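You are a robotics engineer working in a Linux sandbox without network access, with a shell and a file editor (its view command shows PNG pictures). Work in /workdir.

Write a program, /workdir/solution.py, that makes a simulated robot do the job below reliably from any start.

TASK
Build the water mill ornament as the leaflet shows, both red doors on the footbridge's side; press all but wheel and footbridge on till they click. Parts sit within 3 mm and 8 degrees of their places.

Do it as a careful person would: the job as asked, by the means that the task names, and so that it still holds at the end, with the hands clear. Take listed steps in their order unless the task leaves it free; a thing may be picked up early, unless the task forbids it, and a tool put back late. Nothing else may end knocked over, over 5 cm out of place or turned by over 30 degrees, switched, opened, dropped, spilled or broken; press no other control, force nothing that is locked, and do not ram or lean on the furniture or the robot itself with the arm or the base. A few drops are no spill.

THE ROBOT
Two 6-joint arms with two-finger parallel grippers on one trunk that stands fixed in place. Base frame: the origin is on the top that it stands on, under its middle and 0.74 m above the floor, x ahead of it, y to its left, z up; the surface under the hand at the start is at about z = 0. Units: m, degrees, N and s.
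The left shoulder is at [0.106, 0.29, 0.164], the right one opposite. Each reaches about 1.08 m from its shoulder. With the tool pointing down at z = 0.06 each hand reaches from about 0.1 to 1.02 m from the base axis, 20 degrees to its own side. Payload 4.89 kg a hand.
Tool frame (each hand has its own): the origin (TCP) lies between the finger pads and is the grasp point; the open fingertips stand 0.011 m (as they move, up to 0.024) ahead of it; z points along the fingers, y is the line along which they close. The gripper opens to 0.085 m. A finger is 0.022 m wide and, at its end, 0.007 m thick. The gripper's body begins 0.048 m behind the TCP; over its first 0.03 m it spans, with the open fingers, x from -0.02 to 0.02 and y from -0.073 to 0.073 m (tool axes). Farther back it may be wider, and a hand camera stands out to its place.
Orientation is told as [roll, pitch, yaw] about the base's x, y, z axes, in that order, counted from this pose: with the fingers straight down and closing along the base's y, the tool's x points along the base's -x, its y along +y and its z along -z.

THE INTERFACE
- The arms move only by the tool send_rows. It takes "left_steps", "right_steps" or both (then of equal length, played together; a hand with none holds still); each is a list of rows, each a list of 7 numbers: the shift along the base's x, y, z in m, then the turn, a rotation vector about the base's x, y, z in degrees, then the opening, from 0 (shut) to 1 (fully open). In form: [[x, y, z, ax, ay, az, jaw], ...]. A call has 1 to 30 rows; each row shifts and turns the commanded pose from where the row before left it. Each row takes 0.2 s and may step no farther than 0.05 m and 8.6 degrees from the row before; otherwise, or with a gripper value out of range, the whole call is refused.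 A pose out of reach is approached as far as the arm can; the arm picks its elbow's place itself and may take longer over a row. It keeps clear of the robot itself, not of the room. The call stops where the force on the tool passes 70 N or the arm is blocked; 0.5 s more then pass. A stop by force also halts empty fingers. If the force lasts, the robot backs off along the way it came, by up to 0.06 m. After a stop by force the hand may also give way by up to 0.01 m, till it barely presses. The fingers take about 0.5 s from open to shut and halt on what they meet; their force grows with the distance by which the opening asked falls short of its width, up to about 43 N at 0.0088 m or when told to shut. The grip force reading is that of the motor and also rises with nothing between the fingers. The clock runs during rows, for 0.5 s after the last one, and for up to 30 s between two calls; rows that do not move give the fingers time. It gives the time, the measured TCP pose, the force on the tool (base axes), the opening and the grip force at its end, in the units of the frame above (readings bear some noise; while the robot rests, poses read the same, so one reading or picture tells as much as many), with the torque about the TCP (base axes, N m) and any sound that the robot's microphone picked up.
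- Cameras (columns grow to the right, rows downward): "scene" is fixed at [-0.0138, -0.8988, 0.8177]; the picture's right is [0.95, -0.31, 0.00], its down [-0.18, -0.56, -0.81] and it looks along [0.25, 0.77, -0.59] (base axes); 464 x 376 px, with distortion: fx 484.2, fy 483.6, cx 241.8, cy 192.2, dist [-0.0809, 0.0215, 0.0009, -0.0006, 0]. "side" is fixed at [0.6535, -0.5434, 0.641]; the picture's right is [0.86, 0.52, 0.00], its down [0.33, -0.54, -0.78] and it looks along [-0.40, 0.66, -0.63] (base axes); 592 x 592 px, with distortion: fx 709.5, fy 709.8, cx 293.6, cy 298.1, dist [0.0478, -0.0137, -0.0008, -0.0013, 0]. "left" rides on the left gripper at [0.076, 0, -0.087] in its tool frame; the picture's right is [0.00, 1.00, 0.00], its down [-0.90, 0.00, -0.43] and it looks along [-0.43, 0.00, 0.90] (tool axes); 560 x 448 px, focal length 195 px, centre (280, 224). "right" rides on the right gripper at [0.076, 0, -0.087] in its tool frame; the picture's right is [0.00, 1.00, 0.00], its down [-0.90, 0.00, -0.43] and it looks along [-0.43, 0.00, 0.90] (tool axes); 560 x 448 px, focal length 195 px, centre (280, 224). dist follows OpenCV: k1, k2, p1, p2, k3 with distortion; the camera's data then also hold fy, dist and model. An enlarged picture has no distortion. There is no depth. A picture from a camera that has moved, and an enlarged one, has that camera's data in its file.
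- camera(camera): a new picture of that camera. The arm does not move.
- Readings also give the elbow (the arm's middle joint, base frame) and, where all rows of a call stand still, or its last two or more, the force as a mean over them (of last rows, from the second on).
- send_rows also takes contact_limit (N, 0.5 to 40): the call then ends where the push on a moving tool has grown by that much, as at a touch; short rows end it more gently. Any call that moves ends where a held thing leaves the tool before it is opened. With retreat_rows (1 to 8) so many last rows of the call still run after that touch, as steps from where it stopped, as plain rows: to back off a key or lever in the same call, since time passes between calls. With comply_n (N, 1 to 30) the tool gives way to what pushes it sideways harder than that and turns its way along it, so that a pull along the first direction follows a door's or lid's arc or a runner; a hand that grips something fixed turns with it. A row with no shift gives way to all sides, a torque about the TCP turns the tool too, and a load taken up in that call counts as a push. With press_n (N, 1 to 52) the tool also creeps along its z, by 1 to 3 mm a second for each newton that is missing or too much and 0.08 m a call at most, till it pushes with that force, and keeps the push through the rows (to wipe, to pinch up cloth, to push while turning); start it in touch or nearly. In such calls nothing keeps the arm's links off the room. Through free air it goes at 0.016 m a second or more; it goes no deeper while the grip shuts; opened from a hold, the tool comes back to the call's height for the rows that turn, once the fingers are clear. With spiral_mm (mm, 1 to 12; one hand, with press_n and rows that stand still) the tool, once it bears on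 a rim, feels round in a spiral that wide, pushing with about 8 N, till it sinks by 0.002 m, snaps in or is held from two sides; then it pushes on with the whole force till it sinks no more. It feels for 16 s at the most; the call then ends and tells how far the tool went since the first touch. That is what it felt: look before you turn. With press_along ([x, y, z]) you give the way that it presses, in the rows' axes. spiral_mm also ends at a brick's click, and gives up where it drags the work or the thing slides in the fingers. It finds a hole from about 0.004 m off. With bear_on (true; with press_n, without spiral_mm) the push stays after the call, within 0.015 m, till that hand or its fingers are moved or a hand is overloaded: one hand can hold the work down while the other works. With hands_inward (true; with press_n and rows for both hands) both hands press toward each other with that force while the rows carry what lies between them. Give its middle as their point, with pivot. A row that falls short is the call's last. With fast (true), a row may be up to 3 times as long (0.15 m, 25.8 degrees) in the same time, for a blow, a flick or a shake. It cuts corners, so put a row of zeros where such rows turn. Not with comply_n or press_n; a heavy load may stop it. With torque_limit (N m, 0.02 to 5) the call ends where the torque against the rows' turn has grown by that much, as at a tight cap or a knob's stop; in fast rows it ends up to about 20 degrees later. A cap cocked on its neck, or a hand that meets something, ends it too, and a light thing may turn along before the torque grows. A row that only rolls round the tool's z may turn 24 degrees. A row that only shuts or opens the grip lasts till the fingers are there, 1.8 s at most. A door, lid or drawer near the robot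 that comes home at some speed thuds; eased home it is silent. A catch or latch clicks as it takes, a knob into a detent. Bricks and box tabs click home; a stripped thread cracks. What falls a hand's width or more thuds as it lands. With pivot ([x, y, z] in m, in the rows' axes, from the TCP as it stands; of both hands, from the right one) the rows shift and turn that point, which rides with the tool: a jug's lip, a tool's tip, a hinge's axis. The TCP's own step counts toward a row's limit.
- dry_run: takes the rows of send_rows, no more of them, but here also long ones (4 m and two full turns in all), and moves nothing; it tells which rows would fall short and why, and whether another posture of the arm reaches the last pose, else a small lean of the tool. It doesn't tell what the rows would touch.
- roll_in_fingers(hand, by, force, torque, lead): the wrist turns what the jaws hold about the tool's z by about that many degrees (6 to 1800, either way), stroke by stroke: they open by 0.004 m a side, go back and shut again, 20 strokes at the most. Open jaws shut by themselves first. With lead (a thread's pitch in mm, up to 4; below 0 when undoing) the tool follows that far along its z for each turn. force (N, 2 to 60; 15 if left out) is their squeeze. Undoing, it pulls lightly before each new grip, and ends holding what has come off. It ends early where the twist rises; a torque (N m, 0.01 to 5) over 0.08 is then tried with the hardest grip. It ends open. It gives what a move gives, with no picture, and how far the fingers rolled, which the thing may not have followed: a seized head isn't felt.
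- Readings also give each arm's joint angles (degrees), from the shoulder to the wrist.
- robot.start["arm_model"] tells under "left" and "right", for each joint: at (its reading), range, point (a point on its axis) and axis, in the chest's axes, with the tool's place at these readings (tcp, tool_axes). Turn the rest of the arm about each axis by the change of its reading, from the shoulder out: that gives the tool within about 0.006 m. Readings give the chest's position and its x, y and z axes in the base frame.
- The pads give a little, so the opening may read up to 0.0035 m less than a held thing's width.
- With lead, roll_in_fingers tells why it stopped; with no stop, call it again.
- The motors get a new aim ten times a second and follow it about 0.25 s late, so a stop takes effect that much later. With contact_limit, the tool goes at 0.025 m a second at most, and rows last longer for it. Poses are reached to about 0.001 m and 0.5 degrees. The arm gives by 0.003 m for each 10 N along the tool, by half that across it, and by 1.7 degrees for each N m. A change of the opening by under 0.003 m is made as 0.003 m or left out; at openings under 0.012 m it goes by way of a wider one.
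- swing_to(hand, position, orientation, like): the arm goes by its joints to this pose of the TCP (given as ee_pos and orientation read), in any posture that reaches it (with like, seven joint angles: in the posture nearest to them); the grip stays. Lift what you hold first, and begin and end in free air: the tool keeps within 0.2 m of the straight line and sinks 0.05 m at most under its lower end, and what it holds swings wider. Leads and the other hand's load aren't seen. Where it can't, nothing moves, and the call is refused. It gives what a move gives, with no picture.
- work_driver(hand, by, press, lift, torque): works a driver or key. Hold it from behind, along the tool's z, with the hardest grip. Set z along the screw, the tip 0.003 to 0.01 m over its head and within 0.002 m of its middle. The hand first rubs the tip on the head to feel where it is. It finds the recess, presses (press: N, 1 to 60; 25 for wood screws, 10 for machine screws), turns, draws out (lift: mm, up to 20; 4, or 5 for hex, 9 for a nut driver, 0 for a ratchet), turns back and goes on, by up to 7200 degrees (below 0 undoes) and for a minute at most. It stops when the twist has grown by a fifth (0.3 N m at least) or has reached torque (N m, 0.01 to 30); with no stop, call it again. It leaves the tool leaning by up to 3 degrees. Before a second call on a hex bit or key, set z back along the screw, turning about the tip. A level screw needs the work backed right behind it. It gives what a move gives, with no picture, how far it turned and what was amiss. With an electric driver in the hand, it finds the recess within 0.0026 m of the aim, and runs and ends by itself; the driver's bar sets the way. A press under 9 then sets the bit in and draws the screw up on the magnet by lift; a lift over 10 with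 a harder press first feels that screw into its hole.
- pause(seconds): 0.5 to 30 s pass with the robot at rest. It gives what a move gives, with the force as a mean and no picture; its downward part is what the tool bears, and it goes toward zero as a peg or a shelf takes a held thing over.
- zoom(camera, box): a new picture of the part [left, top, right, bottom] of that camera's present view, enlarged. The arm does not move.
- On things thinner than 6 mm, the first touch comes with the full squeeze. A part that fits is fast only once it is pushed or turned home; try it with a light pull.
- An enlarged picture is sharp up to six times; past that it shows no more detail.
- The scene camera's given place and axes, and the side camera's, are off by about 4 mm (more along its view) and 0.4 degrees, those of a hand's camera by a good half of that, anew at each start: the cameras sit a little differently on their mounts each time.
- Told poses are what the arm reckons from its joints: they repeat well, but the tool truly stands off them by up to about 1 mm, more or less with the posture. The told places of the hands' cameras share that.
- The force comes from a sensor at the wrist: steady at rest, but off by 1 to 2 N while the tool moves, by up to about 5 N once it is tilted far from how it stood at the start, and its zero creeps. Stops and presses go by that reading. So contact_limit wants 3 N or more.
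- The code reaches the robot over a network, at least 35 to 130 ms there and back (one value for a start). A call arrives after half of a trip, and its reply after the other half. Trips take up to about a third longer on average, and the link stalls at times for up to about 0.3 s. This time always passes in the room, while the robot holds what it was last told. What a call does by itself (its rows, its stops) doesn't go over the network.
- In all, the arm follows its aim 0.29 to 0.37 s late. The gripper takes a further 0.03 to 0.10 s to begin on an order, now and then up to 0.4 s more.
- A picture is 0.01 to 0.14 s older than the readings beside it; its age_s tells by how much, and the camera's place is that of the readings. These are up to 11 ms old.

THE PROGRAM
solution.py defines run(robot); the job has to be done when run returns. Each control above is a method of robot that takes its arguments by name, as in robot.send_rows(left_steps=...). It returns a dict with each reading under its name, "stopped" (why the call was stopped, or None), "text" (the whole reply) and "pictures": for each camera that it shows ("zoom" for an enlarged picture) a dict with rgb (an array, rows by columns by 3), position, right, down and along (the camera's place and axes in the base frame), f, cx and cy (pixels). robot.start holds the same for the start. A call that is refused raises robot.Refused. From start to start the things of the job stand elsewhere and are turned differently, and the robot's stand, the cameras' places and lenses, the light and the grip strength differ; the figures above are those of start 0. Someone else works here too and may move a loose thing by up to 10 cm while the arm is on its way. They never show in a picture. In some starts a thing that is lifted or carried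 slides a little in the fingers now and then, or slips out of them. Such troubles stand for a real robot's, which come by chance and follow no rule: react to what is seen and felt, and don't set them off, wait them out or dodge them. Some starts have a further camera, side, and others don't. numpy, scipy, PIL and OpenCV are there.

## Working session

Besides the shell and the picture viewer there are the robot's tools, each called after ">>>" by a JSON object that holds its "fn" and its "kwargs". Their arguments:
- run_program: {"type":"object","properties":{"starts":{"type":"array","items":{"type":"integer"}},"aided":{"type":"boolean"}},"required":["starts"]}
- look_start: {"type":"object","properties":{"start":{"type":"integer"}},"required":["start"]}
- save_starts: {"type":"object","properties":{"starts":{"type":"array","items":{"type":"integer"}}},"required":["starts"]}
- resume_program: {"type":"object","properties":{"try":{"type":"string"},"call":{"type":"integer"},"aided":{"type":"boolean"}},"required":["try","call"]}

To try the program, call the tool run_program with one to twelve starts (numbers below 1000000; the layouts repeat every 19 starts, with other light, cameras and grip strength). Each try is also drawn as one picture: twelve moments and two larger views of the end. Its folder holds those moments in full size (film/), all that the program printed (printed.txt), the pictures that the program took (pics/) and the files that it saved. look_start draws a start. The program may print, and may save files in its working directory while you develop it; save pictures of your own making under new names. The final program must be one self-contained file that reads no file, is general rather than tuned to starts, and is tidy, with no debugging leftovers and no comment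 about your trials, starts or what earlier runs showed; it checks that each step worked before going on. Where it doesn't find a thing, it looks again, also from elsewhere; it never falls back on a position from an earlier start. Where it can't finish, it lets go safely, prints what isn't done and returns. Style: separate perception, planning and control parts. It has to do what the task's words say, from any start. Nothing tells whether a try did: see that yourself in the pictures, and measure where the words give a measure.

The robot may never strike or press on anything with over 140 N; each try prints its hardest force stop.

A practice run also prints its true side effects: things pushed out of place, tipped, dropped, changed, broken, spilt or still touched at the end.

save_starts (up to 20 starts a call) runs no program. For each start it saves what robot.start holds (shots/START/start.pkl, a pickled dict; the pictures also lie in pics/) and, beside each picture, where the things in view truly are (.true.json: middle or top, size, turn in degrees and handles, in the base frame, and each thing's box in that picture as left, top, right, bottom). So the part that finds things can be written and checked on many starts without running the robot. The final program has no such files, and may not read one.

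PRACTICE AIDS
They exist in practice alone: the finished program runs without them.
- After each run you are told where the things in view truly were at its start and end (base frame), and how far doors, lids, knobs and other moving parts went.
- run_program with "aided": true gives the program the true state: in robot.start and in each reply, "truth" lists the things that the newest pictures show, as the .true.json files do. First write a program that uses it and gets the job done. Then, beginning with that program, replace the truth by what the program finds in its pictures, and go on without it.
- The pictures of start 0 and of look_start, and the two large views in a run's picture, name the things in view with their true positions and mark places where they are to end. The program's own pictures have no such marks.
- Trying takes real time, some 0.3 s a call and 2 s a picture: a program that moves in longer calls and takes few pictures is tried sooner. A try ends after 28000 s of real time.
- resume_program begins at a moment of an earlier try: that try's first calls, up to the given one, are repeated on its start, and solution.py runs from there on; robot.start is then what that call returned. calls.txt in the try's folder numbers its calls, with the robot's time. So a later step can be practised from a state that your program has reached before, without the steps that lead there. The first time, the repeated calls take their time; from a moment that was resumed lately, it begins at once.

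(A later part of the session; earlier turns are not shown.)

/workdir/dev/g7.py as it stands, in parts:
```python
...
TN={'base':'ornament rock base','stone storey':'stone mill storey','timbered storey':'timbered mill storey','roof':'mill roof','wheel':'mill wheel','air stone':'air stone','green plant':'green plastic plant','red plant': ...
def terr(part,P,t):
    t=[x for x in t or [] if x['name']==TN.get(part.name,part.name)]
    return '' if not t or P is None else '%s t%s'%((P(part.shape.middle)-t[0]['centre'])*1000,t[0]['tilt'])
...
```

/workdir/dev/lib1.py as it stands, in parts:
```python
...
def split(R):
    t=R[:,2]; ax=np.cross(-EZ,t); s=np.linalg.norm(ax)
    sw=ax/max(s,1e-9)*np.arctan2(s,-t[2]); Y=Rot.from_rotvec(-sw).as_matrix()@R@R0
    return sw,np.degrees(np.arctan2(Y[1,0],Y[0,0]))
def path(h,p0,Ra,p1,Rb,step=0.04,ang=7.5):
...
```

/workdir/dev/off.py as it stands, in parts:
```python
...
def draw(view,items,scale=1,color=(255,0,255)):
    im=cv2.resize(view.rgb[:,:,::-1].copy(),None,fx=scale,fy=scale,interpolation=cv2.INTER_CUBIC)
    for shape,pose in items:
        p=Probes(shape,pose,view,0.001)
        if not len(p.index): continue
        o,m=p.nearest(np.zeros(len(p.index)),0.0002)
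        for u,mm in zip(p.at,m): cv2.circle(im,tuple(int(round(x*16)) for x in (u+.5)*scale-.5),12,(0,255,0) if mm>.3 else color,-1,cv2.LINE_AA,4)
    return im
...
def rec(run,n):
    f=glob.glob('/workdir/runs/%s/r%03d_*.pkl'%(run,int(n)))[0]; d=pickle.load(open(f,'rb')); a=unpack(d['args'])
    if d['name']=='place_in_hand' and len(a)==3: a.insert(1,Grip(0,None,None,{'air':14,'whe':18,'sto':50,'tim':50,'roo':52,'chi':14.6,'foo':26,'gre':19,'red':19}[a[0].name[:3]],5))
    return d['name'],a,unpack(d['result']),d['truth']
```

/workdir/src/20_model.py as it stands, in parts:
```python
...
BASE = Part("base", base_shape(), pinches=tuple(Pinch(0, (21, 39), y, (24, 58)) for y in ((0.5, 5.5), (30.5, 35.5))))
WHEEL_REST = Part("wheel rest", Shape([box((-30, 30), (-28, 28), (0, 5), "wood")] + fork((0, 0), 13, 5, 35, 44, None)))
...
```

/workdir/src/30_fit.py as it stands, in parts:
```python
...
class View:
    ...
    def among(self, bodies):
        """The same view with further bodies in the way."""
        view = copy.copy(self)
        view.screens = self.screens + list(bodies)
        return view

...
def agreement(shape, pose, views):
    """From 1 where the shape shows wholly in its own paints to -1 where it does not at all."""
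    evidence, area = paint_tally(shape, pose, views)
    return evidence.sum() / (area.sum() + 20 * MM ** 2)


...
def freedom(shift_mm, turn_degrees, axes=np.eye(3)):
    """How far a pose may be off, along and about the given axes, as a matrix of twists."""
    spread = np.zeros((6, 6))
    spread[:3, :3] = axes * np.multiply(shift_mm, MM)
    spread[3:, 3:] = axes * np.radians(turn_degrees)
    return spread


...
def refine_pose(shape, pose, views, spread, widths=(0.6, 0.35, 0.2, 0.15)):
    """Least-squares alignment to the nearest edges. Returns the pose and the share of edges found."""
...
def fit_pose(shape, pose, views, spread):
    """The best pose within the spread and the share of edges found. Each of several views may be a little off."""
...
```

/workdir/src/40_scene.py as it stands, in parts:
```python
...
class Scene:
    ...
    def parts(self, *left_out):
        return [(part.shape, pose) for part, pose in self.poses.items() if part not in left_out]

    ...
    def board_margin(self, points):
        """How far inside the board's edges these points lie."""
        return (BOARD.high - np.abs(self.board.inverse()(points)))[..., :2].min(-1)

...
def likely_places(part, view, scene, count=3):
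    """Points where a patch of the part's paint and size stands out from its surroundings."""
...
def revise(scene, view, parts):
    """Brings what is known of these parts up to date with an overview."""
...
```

```bash
cd /workdir/dev; cat > dv.py <<'E'
from g7 import *
if __name__=='__main__':
  ims=[]
  for f in sorted(glob.glob('/workdir/runs/0*/r*_dropview.pkl')):
    run=f.split('/')[-2]; n=os.path.basename(f)[1:4]; k,(part,v,sc),r,t=rec(run,n); t0=time.time()
    others=[p for p in sc.poses if p is not part and p is not BASE and p is not WHEEL_REST]
    revise(sc,v,others+[part]); P=sc.poses.get(part); w=v.among(sc.parts(part))
    tt=[x for x in t if x['name']==TN.get(part.name,part.name)][0]
    pl=likely_places(part,w,sc)
    print(run[-2:],n,part.name[:6],tt['centre'],'margin %.2f'%sc.board_margin(np.array(tt['centre'])),'places',[int(1000*np.linalg.norm((p-tt['centre'])[:2])) for p in pl],terr(part,P,t),P and 'sh%.2f ag%.2f'%(refine_pose(part.shape,P,[w],freedom(.3,.3))[1],agreement(part.shape,P,[w])),'%.1fs'%(time.time()-t0),flush=True)
    ims.append(draw(v,sc.parts()))
  pickle.dump(ims,open('/tmp/ims.pkl','wb'))
E
OMP_NUM_THREADS=1 timeout 570 python3 dv.py &
cat > sh.py <<'E'
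from g7 import *
S=collections.defaultdict(list)
for f in sorted(glob.glob('/workdir/runs/01[789]_*/r*_identify.pkl')):
    run=f.split('/')[-2]; k,(part,views,sc),r,t=rec(run,os.path.basename(f)[1:4])
    if r[0] is None or part is BASE or (run=='018_start1' and 'stone s' in part.name): continue
    S[part.name].append(fit_pose(part.shape,r[0],views,freedom(.3,.3))[1])
for k,v in S.items(): print(k,np.round(np.sort(v),2).tolist())
E
OMP_NUM_THREADS=1 timeout 570 python3 sh.py > /tmp/sh.txt; wait; cat /tmp/sh.txt
```

```text
38 006 green  [0.352, -0.085, 0.015] margin 0.12 places [8] [-0.1 -1.5  0. ] t98 sh0.43 ag0.89 1.1s
38 011 wheel [0.337, 0.235, 0.029] margin 0.10 places [7, 385, 311] [-0.2 -2.9  0.1] t68 sh0.21 ag0.49 1.2s
38 020 timber [0.453, -0.202, 0.029] margin 0.06 places [15, 346, 367] [-207.7  280.7   17.4] t180 sh0.10 ag0.42 3.2s
38 025 roof [0.338, -0.068, 0.024] margin 0.11 places [8, 209] [ 0.9 -0.6 -0.8] t135 sh0.59 ag0.85 1.7s
38 030 footbr [0.343, 0.141, 0.037] margin 0.12 places [5, 321, 287] [  3.3   5.4 -16.5] t0 sh0.42 ag0.82 1.9s
40 006 timber [0.154, -0.107, 0.025] margin -0.06 places [285, 220, 132] [124.  248.6  20.9] t90 sh0.05 ag0.49 1.2s
40 011 roof [0.343, -0.119, 0.037] margin 0.13 places [9, 109] [ 1.5 -1.7 -4.7] t17 sh0.48 ag0.84 2.2s
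40 016 stone  [0.519, -0.039, 0.028] margin -0.02 places [581, 184, 242]  None 1.5s
40 021 footbr [0.31, -0.04, 0.037] margin 0.10 places [284, 118, 91]  None 0.9s
40 026 wheel [-0.021, 0.302, 0.028] margin -0.23 places [538, 519]  None 1.0s
46 008 wheel [0.481, 0.471, 0.02] margin -0.13 places [672, 681, 405]  None 1.0s
46 014 roof [0.131, -0.086, 0.035] margin 0.01 places [6, 238] [ 1.3  0.6 -2. ] t90 sh0.40 ag0.83 1.5s
46 018 footbr [0.233, 0.182, 0.033] margin 0.10 places [8, 354, 320] [  0.8  11.6 -14.7] t29 sh0.16 ag0.37 2.0s
46 025 timber [0.249, -0.151, 0.032] margin 0.10 places [4, 524, 306] [ 1.3  0.6 -1.6] t6 sh0.39 ag0.78 2.2s
52 007 roof [0.065, -0.072, 0.014] margin -0.05 places [15, 15, 346] [ 2.9 -2.7  1.1] t139 sh0.24 ag0.83 1.2s
52 010 footbr [0.225, -0.041, 0.042] margin 0.11 places [177, 207, 380]  None 1.0s
52 015 timber [0.358, -0.012, 0.029] margin 0.04 places [192, 205, 102] [-156.4 -122.1   17.4] t180 sh0.06 ag0.66 1.2s
52 020 wheel [0.079, -0.175, 0.02] margin -0.04 places [134, 106]  None 1.5s
air stone [0.41, 0.46, 0.5, 0.5, 0.5, 0.51, 0.52, 0.52, 0.53, 0.53, 0.53, 0.54, 0.54, 0.54, 0.54, 0.57, 0.58, 0.59, 0.6, 0.6, 0.6, 0.6, 0.62, 0.62, 0.63, 0.63, 0.63, 0.65, 0.66, 0.67]
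roof [0.35, 0.38, 0.4, 0.42, 0.44, 0.45, 0.45, 0.46, 0.46, 0.47, 0.52]
wheel [0.44, 0.47, 0.47, 0.47, 0.48, 0.49, 0.5, 0.56, 0.56, 0.57, 0.57, 0.57, 0.57, 0.62]
stone storey [0.39, 0.39, 0.49, 0.5, 0.5, 0.51, 0.55, 0.57, 0.6, 0.62]
timbered storey [0.43, 0.47, 0.48, 0.51, 0.52, 0.53, 0.55, 0.56, 0.57]
chimney pot [0.38, 0.44, 0.46, 0.48, 0.49, 0.49, 0.51, 0.53, 0.57, 0.57]
footbridge [0.43, 0.47, 0.48, 0.5, 0.52, 0.55, 0.57, 0.57, 0.59, 0.59, 0.6, 0.64]
green plant [0.31, 0.37, 0.38, 0.4, 0.4, 0.4, 0.41, 0.41, 0.41, 0.41, 0.42, 0.43, 0.43, 0.45, 0.46, 0.47, 0.47, 0.48, 0.52, 0.52, 0.56, 0.63]
red plant [0.35, 0.41, 0.41, 0.42, 0.45, 0.45, 0.46, 0.46, 0.5, 0.52, 0.52, 0.54]
```

```bash
cd /workdir; ls; wc -l src/*; ls dev; ls runs | tail -30
```

```text
dev
old
pics
runs
shots
solution.py
src
start0
view
    19 src/00_head.py
   208 src/10_geometry.py
   201 src/20_model.py
    34 src/25_gripper.py
   270 src/30_fit.py
    71 src/35_anyhow.py
   319 src/40_scene.py
    66 src/50_kin.py
   329 src/55_plan.py
   156 src/70_control.py
   120 src/75_eyes.py
   162 src/80_hands.py
    99 src/85_job.py
  2054 total
a.out
anyhow.py
b.out
ba.npz
ba.py
ba2.py
c1.py
c2.py
cams_cam.npz
cams_tcp.npz
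dims.py
drops.py
dv.py
e1.py
e2.py
e3.py
e4.py
e5.py
e6.py
f1.py
f2.py
f3.py
g.py
g1.py
g10.py
g11.py
g12.py
g2.py
g3.py
g4.py
g5.py
g6.py
g7.py
g8.py
g9.py
h1.py
h2.py
h3.py
h4.py
h5.py
hues.pkl
hues.py
hues2.py
k1.py
kin.py
lib0.py
lib1.py
log.py
m1.py
m2.py
m3.py
m4.py
m5.py
m6.py
maps.py
mk.sh
off.py
p1.out
p1.py
p2.py
scenes.pkl
sh.py
show.py
sub.py
t1.py
t2.py
tile.py
tr.py
tri.py
truth.py
x.py
x1.py
011_start18
012_start25
013_start19
013_start20
013_start22
013_start23
013_start24
013_start26
013_start27
013_start28
013_start29
013_start31
013_start33
013_start34
014_start2
015_start2
016_start18
016_start2
016_start27
017_start2
017_start27
018_start0
018_start1
018_start6
019_start38
019_start40
019_start46
019_start52
019_start56
021_start56
```

```bash
cd /workdir; cat src/00_head.py src/10_geometry.py src/20_model.py
```

```text
"""Builds the water mill ornament: model, perception, planning, control, and the job itself."""

import collections
import copy
import dataclasses
import functools
import itertools

import cv2
import numpy as np
from scipy import ndimage
from scipy.linalg import block_diag
from scipy.spatial import ConvexHull
from scipy.spatial.transform import Rotation


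class Setback(Exception):
    """A step did not go as planned."""

# ---------------------------------------------------------------------------
# Geometry
# ---------------------------------------------------------------------------

MM = 0.001
EX, EY, EZ = np.eye(3)
SWATCHES = 1200

Edges = collections.namedtuple("Edges", "points tangents normal_a normal_b soft weights")
Swatches = collections.namedtuple("Swatches", "points normals paints area")


def first(items):
    return items[0]


def unit(v):
    return np.asarray(v, float) / max(np.linalg.norm(v), 1e-12)


def turn(axis, degrees):
    return Rotation.from_rotvec(unit(axis) * np.radians(degrees)).as_matrix()


def angle_between(a, b):
    return float(np.degrees(np.arccos(np.clip(unit(a) @ unit(b), -1.0, 1.0))))


def heading(v):
    return float(np.degrees(np.arctan2(v[1], v[0])))


def swing(a, b):
    """The smallest rotation that takes direction a to direction b."""
    axis = np.cross(a, b)
    return turn(axis if axis.any() else np.cross(a, np.roll(a, 1)), angle_between(a, b))


class Pose:
    """A rigid placement: x -> R x + p."""

    def __init__(self, p=(0.0, 0.0, 0.0), R=None):
        self.p = np.array(p, float)
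        self.R = np.eye(3) if R is None else np.array(R, float)

    def __matmul__(self, other):
        return Pose(self.R @ other.p + self.p, self.R @ other.R)

    def __call__(self, points):
        return np.asarray(points, float) @ self.R.T + self.p

    def inverse(self):
        return Pose(-self.R.T @ self.p, self.R.T)

    def shifted(self, by):
        return Pose(self.p + by, self.R)

    def backed(self, distance):
        """The same pose, drawn back along its own z."""
        return self.shifted(-distance * self.R[:, 2])

    def turned(self, R, about):
        return Pose(R @ (self.p - about) + about, R @ self.R)

    def gap(self, other):
        """Distance and angle (degrees) to another pose."""
        angle = Rotation.from_matrix(self.R.T @ other.R).magnitude()
        return float(np.linalg.norm(self.p - other.p)), float(np.degrees(angle))


class Solid:
    """A convex body. `paint` names its colour; a `curved` one shows its facets only in outline."""

    def __init__(self, corners_mm, paint=None, curved=False, drawn=True):
        self.corners = np.array(corners_mm, float) * MM
        self.paint, self.drawn = paint, drawn
        hull = ConvexHull(self.corners)
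        self.triangles, self.normals = self.corners[hull.simplices], hull.equations[:, :3]
        face = (np.abs(hull.equations[:, None] - hull.equations[None]).max(2) < 1e-6).argmax(1)
        self.planes = hull.equations[np.unique(face)]
        self.edges = []
        for a, neighbours in enumerate(hull.neighbors):
            for b in neighbours:
                if a < b and face[a] != face[b]:
                    ends = self.corners[np.intersect1d(hull.simplices[a], hull.simplices[b])]
                    soft = curved and self.normals[a] @ self.normals[b] > 0.92
                    self.edges.append((*ends, self.normals[a], self.normals[b], soft))


def box(x, y, z, paint=None, **options):
    return Solid(list(itertools.product(x, y, z)), paint, **options)


def ring(radius, z, centre=(0.0, 0.0), sides=24):
    a = np.arange(sides) * 2 * np.pi / sides
    radius = radius * 2 / (1 + np.cos(np.pi / sides))
    return np.c_[centre[0] + radius * np.cos(a), centre[1] + radius * np.sin(a), np.full(sides, z)]


def lathe(profile, paint=None, centre=(0.0, 0.0), sides=24, axes=(0, 1, 2), drawn=True):
    """A turned body from (radius, height) pairs; `axes` lays it along another axis."""
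    corners = np.vstack([ring(r, z, centre, sides) for r, z in profile])
    return Solid(corners[:, list(axes)], paint, curved=True, drawn=drawn)


def outline(corners_mm, normal=None):
    """A closed line on a surface; without a normal it runs round the z axis."""
    corners = np.array(corners_mm, float) * MM
    lines = []
    for a, b in zip(corners, np.roll(corners, -1, 0)):
        facing = unit((a + b) * [1, 1, 0] if normal is None else normal)
        lines.append((a, b, facing, facing, False))
    return lines


def points_along(a, b, spacing):
    count = max(1, round(np.linalg.norm(b - a) / spacing))
    return a + (b - a) * (np.arange(count)[:, None] + 0.5) / count


class Shape:
    """Solids and painted lines, with sample points on their edges and faces."""

    def __init__(self, solids, lines=(), spacing=2.0):
        self.solids, self.lines, self.spacing = list(solids), list(lines), spacing * MM
        self.corners = np.vstack([s.corners for s in self.solids])
        self.low, self.high = self.corners.min(0), self.corners.max(0)
        self.middle, self.radius = (self.low + self.high) / 2, np.linalg.norm(self.high - self.low) / 2
        self.planes = np.vstack([s.planes for s in self.solids])
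        self.paints = sorted({s.paint for s in self.solids if s.paint})
        self.firsts = np.cumsum([0] + [len(s.planes) for s in self.solids[:-1]])

    def edges(self):
        """Samples along everything that can show as an edge in a picture."""
        rows = []
        for a, b, na, nb, soft in [e for s in self.solids if s.drawn for e in s.edges] + self.lines:
            points = points_along(a, b, self.spacing)
            weight = min(1.0, 2 * np.linalg.norm(b - a) / len(points) / self.spacing)
            rows += [(point, unit(b - a), na, nb, soft, weight) for point in points]
        return Edges(*map(np.array, zip(*rows)))

    def swatches(self):
        """Samples spread evenly over the faces, each standing for the same area."""
        triangles = np.vstack([s.triangles for s in self.solids])
        normals = np.vstack([s.normals for s in self.solids])
        paints = np.array([s.paint for s in self.solids for _ in s.normals])
        sides = triangles[:, 1:] - triangles[:, :1]
        areas = np.cumsum(np.linalg.norm(np.cross(sides[:, 0], sides[:, 1]), axis=1) / 2)
        steps = np.arange(SWATCHES) + 0.5
        index = np.searchsorted(areas, steps / SWATCHES * areas[-1])
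        shares = steps[:, None] * [0.7548777, 0.5698403] % 1
        shares = np.where(shares.sum(1, keepdims=True) > 1, 1 - shares, shares)
        points = triangles[index, 0] + (shares[..., None] * sides[index]).sum(1)
        return Swatches(points, normals[index], paints[index], areas[-1] / SWATCHES)

    def skin(self):
        """Samples that stand for the body when its distance to another is measured."""
        samples = [points_along(a, b, 1.5 * self.spacing) for s in self.solids for a, b, *_ in s.edges]
        samples = np.vstack(samples + [self.corners])
        return samples[np.unique(np.rint(samples / (0.6 * self.spacing)), axis=0, return_index=True)[1]]

    def distances(self, points):
        """How far each point (in the shape's frame) is from it, at least; negative inside."""
        return np.maximum.reduceat(points @ self.planes[:, :3].T + self.planes[:, 3], self.firsts, axis=1).min(1)

    def distance(self, points, limit):
        """The least distance of any of the points, if it is under the limit."""
        near = ((points > self.low - limit) & (points < self.high + limit)).all(1)
        return float(self.distances(points[near]).min(initial=limit))

    def hides(self, points, eye):
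        """Which points are hidden from the eye by this shape (all in its own frame)."""
        hidden, sight = np.zeros(len(points), bool), eye - points
        centre = eye - self.middle
        near = centre @ centre - (sight @ centre) ** 2 / (sight ** 2).sum(1) < self.radius ** 2
        height = points[near] @ self.planes[:, :3].T + self.planes[:, 3] + 0.1 * MM
        rate = sight[near] @ self.planes[:, :3].T
        crossing = -height / np.where(np.abs(rate) < 1e-12, 1e-12, rate)
        enters = np.maximum.reduceat(np.where(rate < 0, crossing, 0.0), self.firsts, axis=1)
        leaves = np.minimum.reduceat(np.where(rate >= 0, crossing, 1.0), self.firsts, axis=1)
        hidden[near] = (np.maximum(enters, 0.0) < np.minimum(leaves, 1.0)).any(1)
        return hidden

    def edges_seen_from(self, eye):
        """Indices of the edge samples that an eye (in the shape's frame) can see."""
        sight = eye - self.edges.points
        sight /= np.linalg.norm(sight, axis=1)[:, None]
        a, b = (sight * self.edges.normal_a).sum(1), (sight * self.edges.normal_b).sum(1)
        shown = np.flatnonzero(np.where(self.edges.soft, a * b < 0, np.maximum(a, b) > 0.12))
        return shown[~self.hides(self.edges.points[shown], eye)]


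def separation(shape, pose, bodies, limit):
    """How far a shape stays from (shape, pose) bodies, up to the limit."""
    least = limit
    for other, other_pose in bodies:
        into = other_pose.inverse() @ pose
        if np.linalg.norm(into(shape.middle) - other.middle) < shape.radius + other.radius + limit:
            least = min(least, other.distance(into(shape.skin), limit), shape.distance(into.inverse()(other.skin), limit))
    return least


def clearance(shape, pose, bodies, limit):
    """The same, with the table top among the bodies."""
    return min(pose(shape.corners)[:, 2].min(), separation(shape, pose, bodies, limit))
# ---------------------------------------------------------------------------
# Model of the kit (millimetres; every part stands on z = 0 as it is built in)
# ---------------------------------------------------------------------------

ROCK_TOP = 18.0
ROCK_OUTLINE = [(-131.0, 17.9), (-124.4, 39.0), (-97.8, 55.2), (-58.8, 62.0), (-19.4, 64.7), (16.0, 66.0),
                (55.5, 63.7), (92.5, 54.2), (116.8, 37.4), (127.3, 17.8), (128.5, -1.8), (124.9, -21.1),
                (116.1, -41.3), (94.3, -59.2), (55.8, -68.5), (17.5, -69.1), (-22.4, -68.3), (-58.7, -66.8),
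                (-99.6, -60.2), (-123.8, -42.6), (-128.5, -21.5)]
STREAM_BANKS = [((24.6, 57.8), (48.5, 52.4)), ((17.0, 23.4), (41.8, 22.1)), ((21.8, -14.1), (46.6, -14.9)),
                ((19.2, -40.0), (44.2, -38.9)), ((24.5, -63.1), (48.5, -57.6))]
RIPPLE = [(35.4, 52.6), (30.5, 22.7), (35.4, -14.4), (32.9, -57.9)]
MILL, BEARINGS, NOZZLE, CHIMNEY = (-32.0, 18.0), (30.0, 18.0), (72.0, 22.0), (-16.0, 0.0)
GREEN_PEG, RED_PEG, BRIDGE_PEGS = (-102.0, 2.0), (102.0, -16.0), ((9.0, -42.0), (57.0, -42.0))
LEAVES = [[(-2, 21), (-14.5, 40), (-16, 50), (-14.5, 56.5), (-7, 49), (1, 21)],
          [(-2, 21), (-10.3, 56), (-7, 70), (-3, 63), (1, 21)],
          [(-2, 21), (-4.2, 64), (1, 78), (4.8, 67), (2, 21)],
          [(0, 21), (4, 61), (9.5, 66), (11, 60), (9.5, 47), (2, 21)],
          [(1, 21), (4.5, 42), (10.5, 49), (16.7, 52), (17, 44), (13, 33)]]


def spigot(centre, bottom, top, paint):
    steps = ((21.45, bottom), (21.45, top - 1.5), (19.95, top))
    return Solid([(centre[0] + a * h, centre[1] + b * h, z) for a in (-1, 1) for b in (-1, 1) for h, z in steps], paint)


def hollow():
    """The opening underneath that takes a spigot."""
    return outline([(-21.8, -21.8, 0), (21.8, -21.8, 0), (21.8, 21.8, 0), (-21.8, 21.8, 0)], -EZ)


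def peg(centre, radius, bottom, top):
    return lathe([(radius, bottom), (radius, top - 1), (radius - 1, top)], None, centre, sides=16)


def fork(centre, inner, bottom, notch, top, paint):
    """Two notched posts that take the wheel's axle."""
    solids = []
    for side in (-1, 1):
        ys = (centre[1] + side * inner, centre[1] + side * (inner + 5))
        solids.append(box((centre[0] - 9, centre[0] + 9), ys, (bottom, notch), paint))
        prong = ((3.6, notch), (9, notch), (9, top), (5.8, top), (3.6, top - 4))
        solids += [Solid([(centre[0] + s * x, y, z) for y in ys for x, z in prong], paint) for s in (-1, 1)]
    return solids


def socket_lines(radius, groove):
    """The groove round a push-on foot and the hole under it, which counts threefold as it tells the ends apart."""
    return outline(ring(radius, groove - 0.5)) + outline(ring(radius, groove)) + 3 * outline(ring(3.3, 0), -EZ)


def base_shape():
    flat = lambda points, z=ROCK_TOP: np.c_[points, np.full(len(points), z)]
    left, right = np.array(STREAM_BANKS).transpose(1, 0, 2)
    levels = ((1.012, 0), (1.006, ROCK_TOP - 0.9), (0.995, ROCK_TOP))
    solids = [Solid(np.vstack([flat(np.multiply(ROCK_OUTLINE, scale), z) for scale, z in levels]), "rock", curved=True)]
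    for a, b in zip(STREAM_BANKS, STREAM_BANKS[1:]):
        solids.append(Solid(np.vstack([flat(a + b, ROCK_TOP - 1), flat(a + b, ROCK_TOP + 0.12)]), "water", drawn=False))
    solids += [spigot(MILL, ROCK_TOP, 24, "grey"), peg(NOZZLE, 3, ROCK_TOP, 26)]
    solids += [peg(p, 3, ROCK_TOP, 27) for p in (GREEN_PEG, RED_PEG)] + [peg(p, 2.5, ROCK_TOP, 27) for p in BRIDGE_PEGS]
    solids += fork(BEARINGS, 12.5, ROCK_TOP, 48.8, 58, "rock") + [box((69, 75), (55, 75), (6, 12), drawn=False)]
    ripple = np.vstack([flat(RIPPLE) + 1.2 * EX, flat(RIPPLE)[::-1] - 1.2 * EX])
    lines = [flat(np.vstack([left, right[::-1]])), ripple]
    return Shape(solids, [piece for line in lines for piece in outline(line, EZ)])


def storey_shape(height, paint):
    door = box((-7, 7), (-25.12, -24), (0, 24), "door", drawn=False)
    walls = box((-25, 25), (-25, 25), (0, height), paint)
    return Shape([walls, spigot((0, 0), height, height + 5, paint), door], hollow())


def roof_shape():
    gables = [(x, y, z) for x in (-26, 26) for y, z in ((-31, 8), (31, 8), (0, 34))]
    return Shape([box((-26, 26), (-27, 27), (0, 8), "red"), Solid(gables, "red"),
                  box((-24, -8), (-8, 8), (26, 35), "grey"), peg(CHIMNEY, 3, 35, 42)], hollow())


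def wheel_shape():
    """Its origin is the middle of the axle, which lies along y."""
    across = (0, 2, 1)
    solids = [lathe([(28, 7 * s), (28, 9 * s)], "brown", sides=32, axes=across) for s in (-1, 1)]
    solids += [lathe([(26.5, -7), (26.5, 7)], "brown", axes=across, drawn=False),
               lathe([(5.5, -11.7), (5.5, 11.7)], "brown", sides=16, axes=across, drawn=False),
               lathe([(2.4, -21), (3, -20.4), (3, 20.4), (2.4, 21)], "brown", sides=16, axes=across)]
    return Shape(solids, [line for s in (-1, 1) for line in outline(ring(20, 9 * s, sides=32)[:, across], s * EY)])


def bridge_shape():
    solids = [box((-31.9, 31.9), (-12.9, 12.9), (0, 4.5), "ochre")]
    for ys in ((-12.9, -10.6), (10.6, 12.9)):
        solids.append(box((-31.9, 31.9), ys, (15.1, 18.4), "ochre"))
        solids += [box((x - 1.8, x + 1.8), ys, (4.5, 15.1), "ochre") for x in range(-30, 31, 15)]
    return Shape(solids, [line for x in (-24, 24) for line in outline(ring(3.5, 4.5, (x, 0), 16), EZ)])


def air_stone_shape():
    return Shape([lathe([(6.5, 0), (7, 0.5), (7, 21), (6, 22)], "blue")], socket_lines(7, 9), spacing=1.2)


def pot_shape():
    solids = [lathe([(6.2, 0), (6.8, 0.6), (6.8, 18)], "orange"), lathe([(6.8, 18), (7.5, 19), (7.5, 21.9)], "orange"),
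              lathe([(4.9, 21.8), (4.9, 22.02)])]
    return Shape(solids, socket_lines(6.8, 9), spacing=1.2)


def plant_shape(paint):
    leaves = [Solid([(x, y, z) for x, z in leaf for y in (-1.2, 1.2)], paint, drawn=False) for leaf in LEAVES]
    foot = lathe([(9, 0), (9.5, 0.5), (9.5, 17), (3, 21)], paint)
    return Shape([foot] + leaves, socket_lines(9.5, 11), spacing=1.2)


def turns(axis, count):
    return tuple(turn(axis, 360 * k / count) for k in range(count))


# A box in a part whose two faces across `axis` take the pads; `cost` tells against it.
Pinch = collections.namedtuple("Pinch", "axis x y z cost", defaults=[0.0])
# Where the fingertips bear when they press a part home, how far apart, and their headings.
Push = collections.namedtuple("Push", "point opening headings")


@dataclasses.dataclass(eq=False)
class Part:
    name: str
    shape: Shape
    seat: tuple = (0, 0, 0)
    lead: float = 0.0             # how far it slides onto its peg
    pinches: tuple = ()
    push: Push = None             # None for the parts that do not click
    axle: np.ndarray = None       # the axis about which the gripped piece is round
    same: tuple = turns(EZ, 1)    # turns that make no difference once it is built in
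    alike: tuple = turns(EZ, 1)   # turns that do, but look much the same
    leafy: bool = False

    @property
    def spins(self):
        """Turns about the axle, where they change nothing."""
        return turns(EZ, 1) if self.axle is None or self.leafy else turns(self.axle, 12)

    def rests(self):
        """The attitudes in which it can lie on a flat top, the upright one first."""
        corners, downs = self.shape.corners - self.shape.swatches.points.mean(0), []
        for *down, offset in sorted(ConvexHull(corners).equations, key=lambda face: (face[2] > -0.999, -face[3])):
            nudged = np.array([swing(EZ, down) @ spin @ turn(EX, 12) @ EZ for spin in turns(EZ, 12)])
            steady = (corners @ nudged.T).max(0).min() > -offset - 0.1 * MM
            twins = [a @ b @ c @ down for a in self.same for b in self.alike for c in self.spins]
            if steady and not any(angle_between(twin, known) < 25 for twin in twins for known in downs):
                downs.append(down)
        return [swing(down, -EZ) for down in downs]


def storey(name, height, paint, level, lead):
    pinches = tuple(Pinch(axis, (-25, 25), (-25, 25), (0, height)) for axis in (0, 1))
    return Part(name, storey_shape(height, paint), (*MILL, level), lead, pinches,
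                Push((0, 0, height + 5), 0, range(0, 360, 90)), alike=turns(EZ, 4))


def stub(name, shape, seat, lead, radius):
    pinches = (Pinch(0, (-radius, radius), (0, 0), (1, 22)), Pinch(2, (-5, 5), (-5, 5), (0, 22), 2.0))
    return Part(name, shape, seat, lead, pinches, Push((0, 0, 22), 0, range(0, 360, 30)),
                axle=EZ, same=turns(EZ, 12), alike=turns(EX, 2))


def plant(name, paint, place):
    pinches = (Pinch(0, (-9.5, 9.5), (0, 0), (1, 17)), Pinch(1, (0, 0), (-9.5, 9.5), (1, 17)))
    return Part(name, plant_shape(paint), (*place, ROCK_TOP), 9, pinches, Push((0, 0, 19.2), 12, (0, 180)),
                axle=EZ, same=turns(EZ, 2), leafy=True)


BASE = Part("base", base_shape(), pinches=tuple(Pinch(0, (21, 39), y, (24, 58)) for y in ((0.5, 5.5), (30.5, 35.5))))
WHEEL_REST = Part("wheel rest", Shape([box((-30, 30), (-28, 28), (0, 5), "wood")] + fork((0, 0), 13, 5, 35, 44, None)))
WHEEL_ON_REST = Pose((0, 0, 38 * MM))
WHEEL = Part("wheel", wheel_shape(), (*BEARINGS, 51.8), 9,
             (Pinch(1, (-14, 14), (-9, 9), (11, 27)), Pinch(0, (-28, 28), (-9, 9), (0, 0), 3.0)),
             axle=EY, same=turns(EZ, 2))

# In the leaflet's order. Seated, every part has the base's own axes, so both doors face the footbridge.
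STEPS = [
    stub("air stone", air_stone_shape(), (*NOZZLE, ROCK_TOP), 8, 7.0),
    WHEEL,
    storey("stone storey", 40, "grey", ROCK_TOP, 6),
    storey("timbered storey", 34, "cream", 58, 5),
    Part("roof", roof_shape(), (*MILL, 92), 5,
         (Pinch(0, (-26, 26), (-14, 14), (0, 22)), Pinch(1, (-26, 26), (-31, 31), (8, 8), 3.0)),
         Push((4, 0, 34), 0, (90, 270)), alike=turns(EZ, 2)),
    stub("chimney pot", pot_shape(), (*np.add(MILL, CHIMNEY), 127), 7, 7.3),
    Part("footbridge", bridge_shape(), (*np.mean(BRIDGE_PEGS, 0), ROCK_TOP), 9,
         (Pinch(1, (-32, 32), (-13, 13), (0, 18.6)), Pinch(0, (-32, 32), (-13, 13), (0, 4.6), 2.0)), same=turns(EZ, 2)),
    plant("green plant", "green", GREEN_PEG),
    plant("red plant", "crimson", RED_PEG),
]

BOARD = Shape([box((-300, 300), (-145, 145), (0, 9), "board")], spacing=4.0)
BOARD_TOP = BOARD.high[2]
LEAFLET = Shape([Solid([(x, y, z) for x in (-212, 212) for y, z in ((0, 0), (0, 4), (120, 267), (195, 0))])], spacing=6.0)
# The corner of the room, from the board's middle: the wall behind the leaflet, its window sill and the wall on the left.
WALLS = Shape([box((375, 500), (-900, 800), (0, 1000)), box((315, 400), (-900, 250), (400, 445)),
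               box((-300, 500), (600, 800), (0, 1000))], spacing=30.0)
TRUNK = Shape([box((-200, 62), (-60, 60), (0, 700))], spacing=8.0)
```

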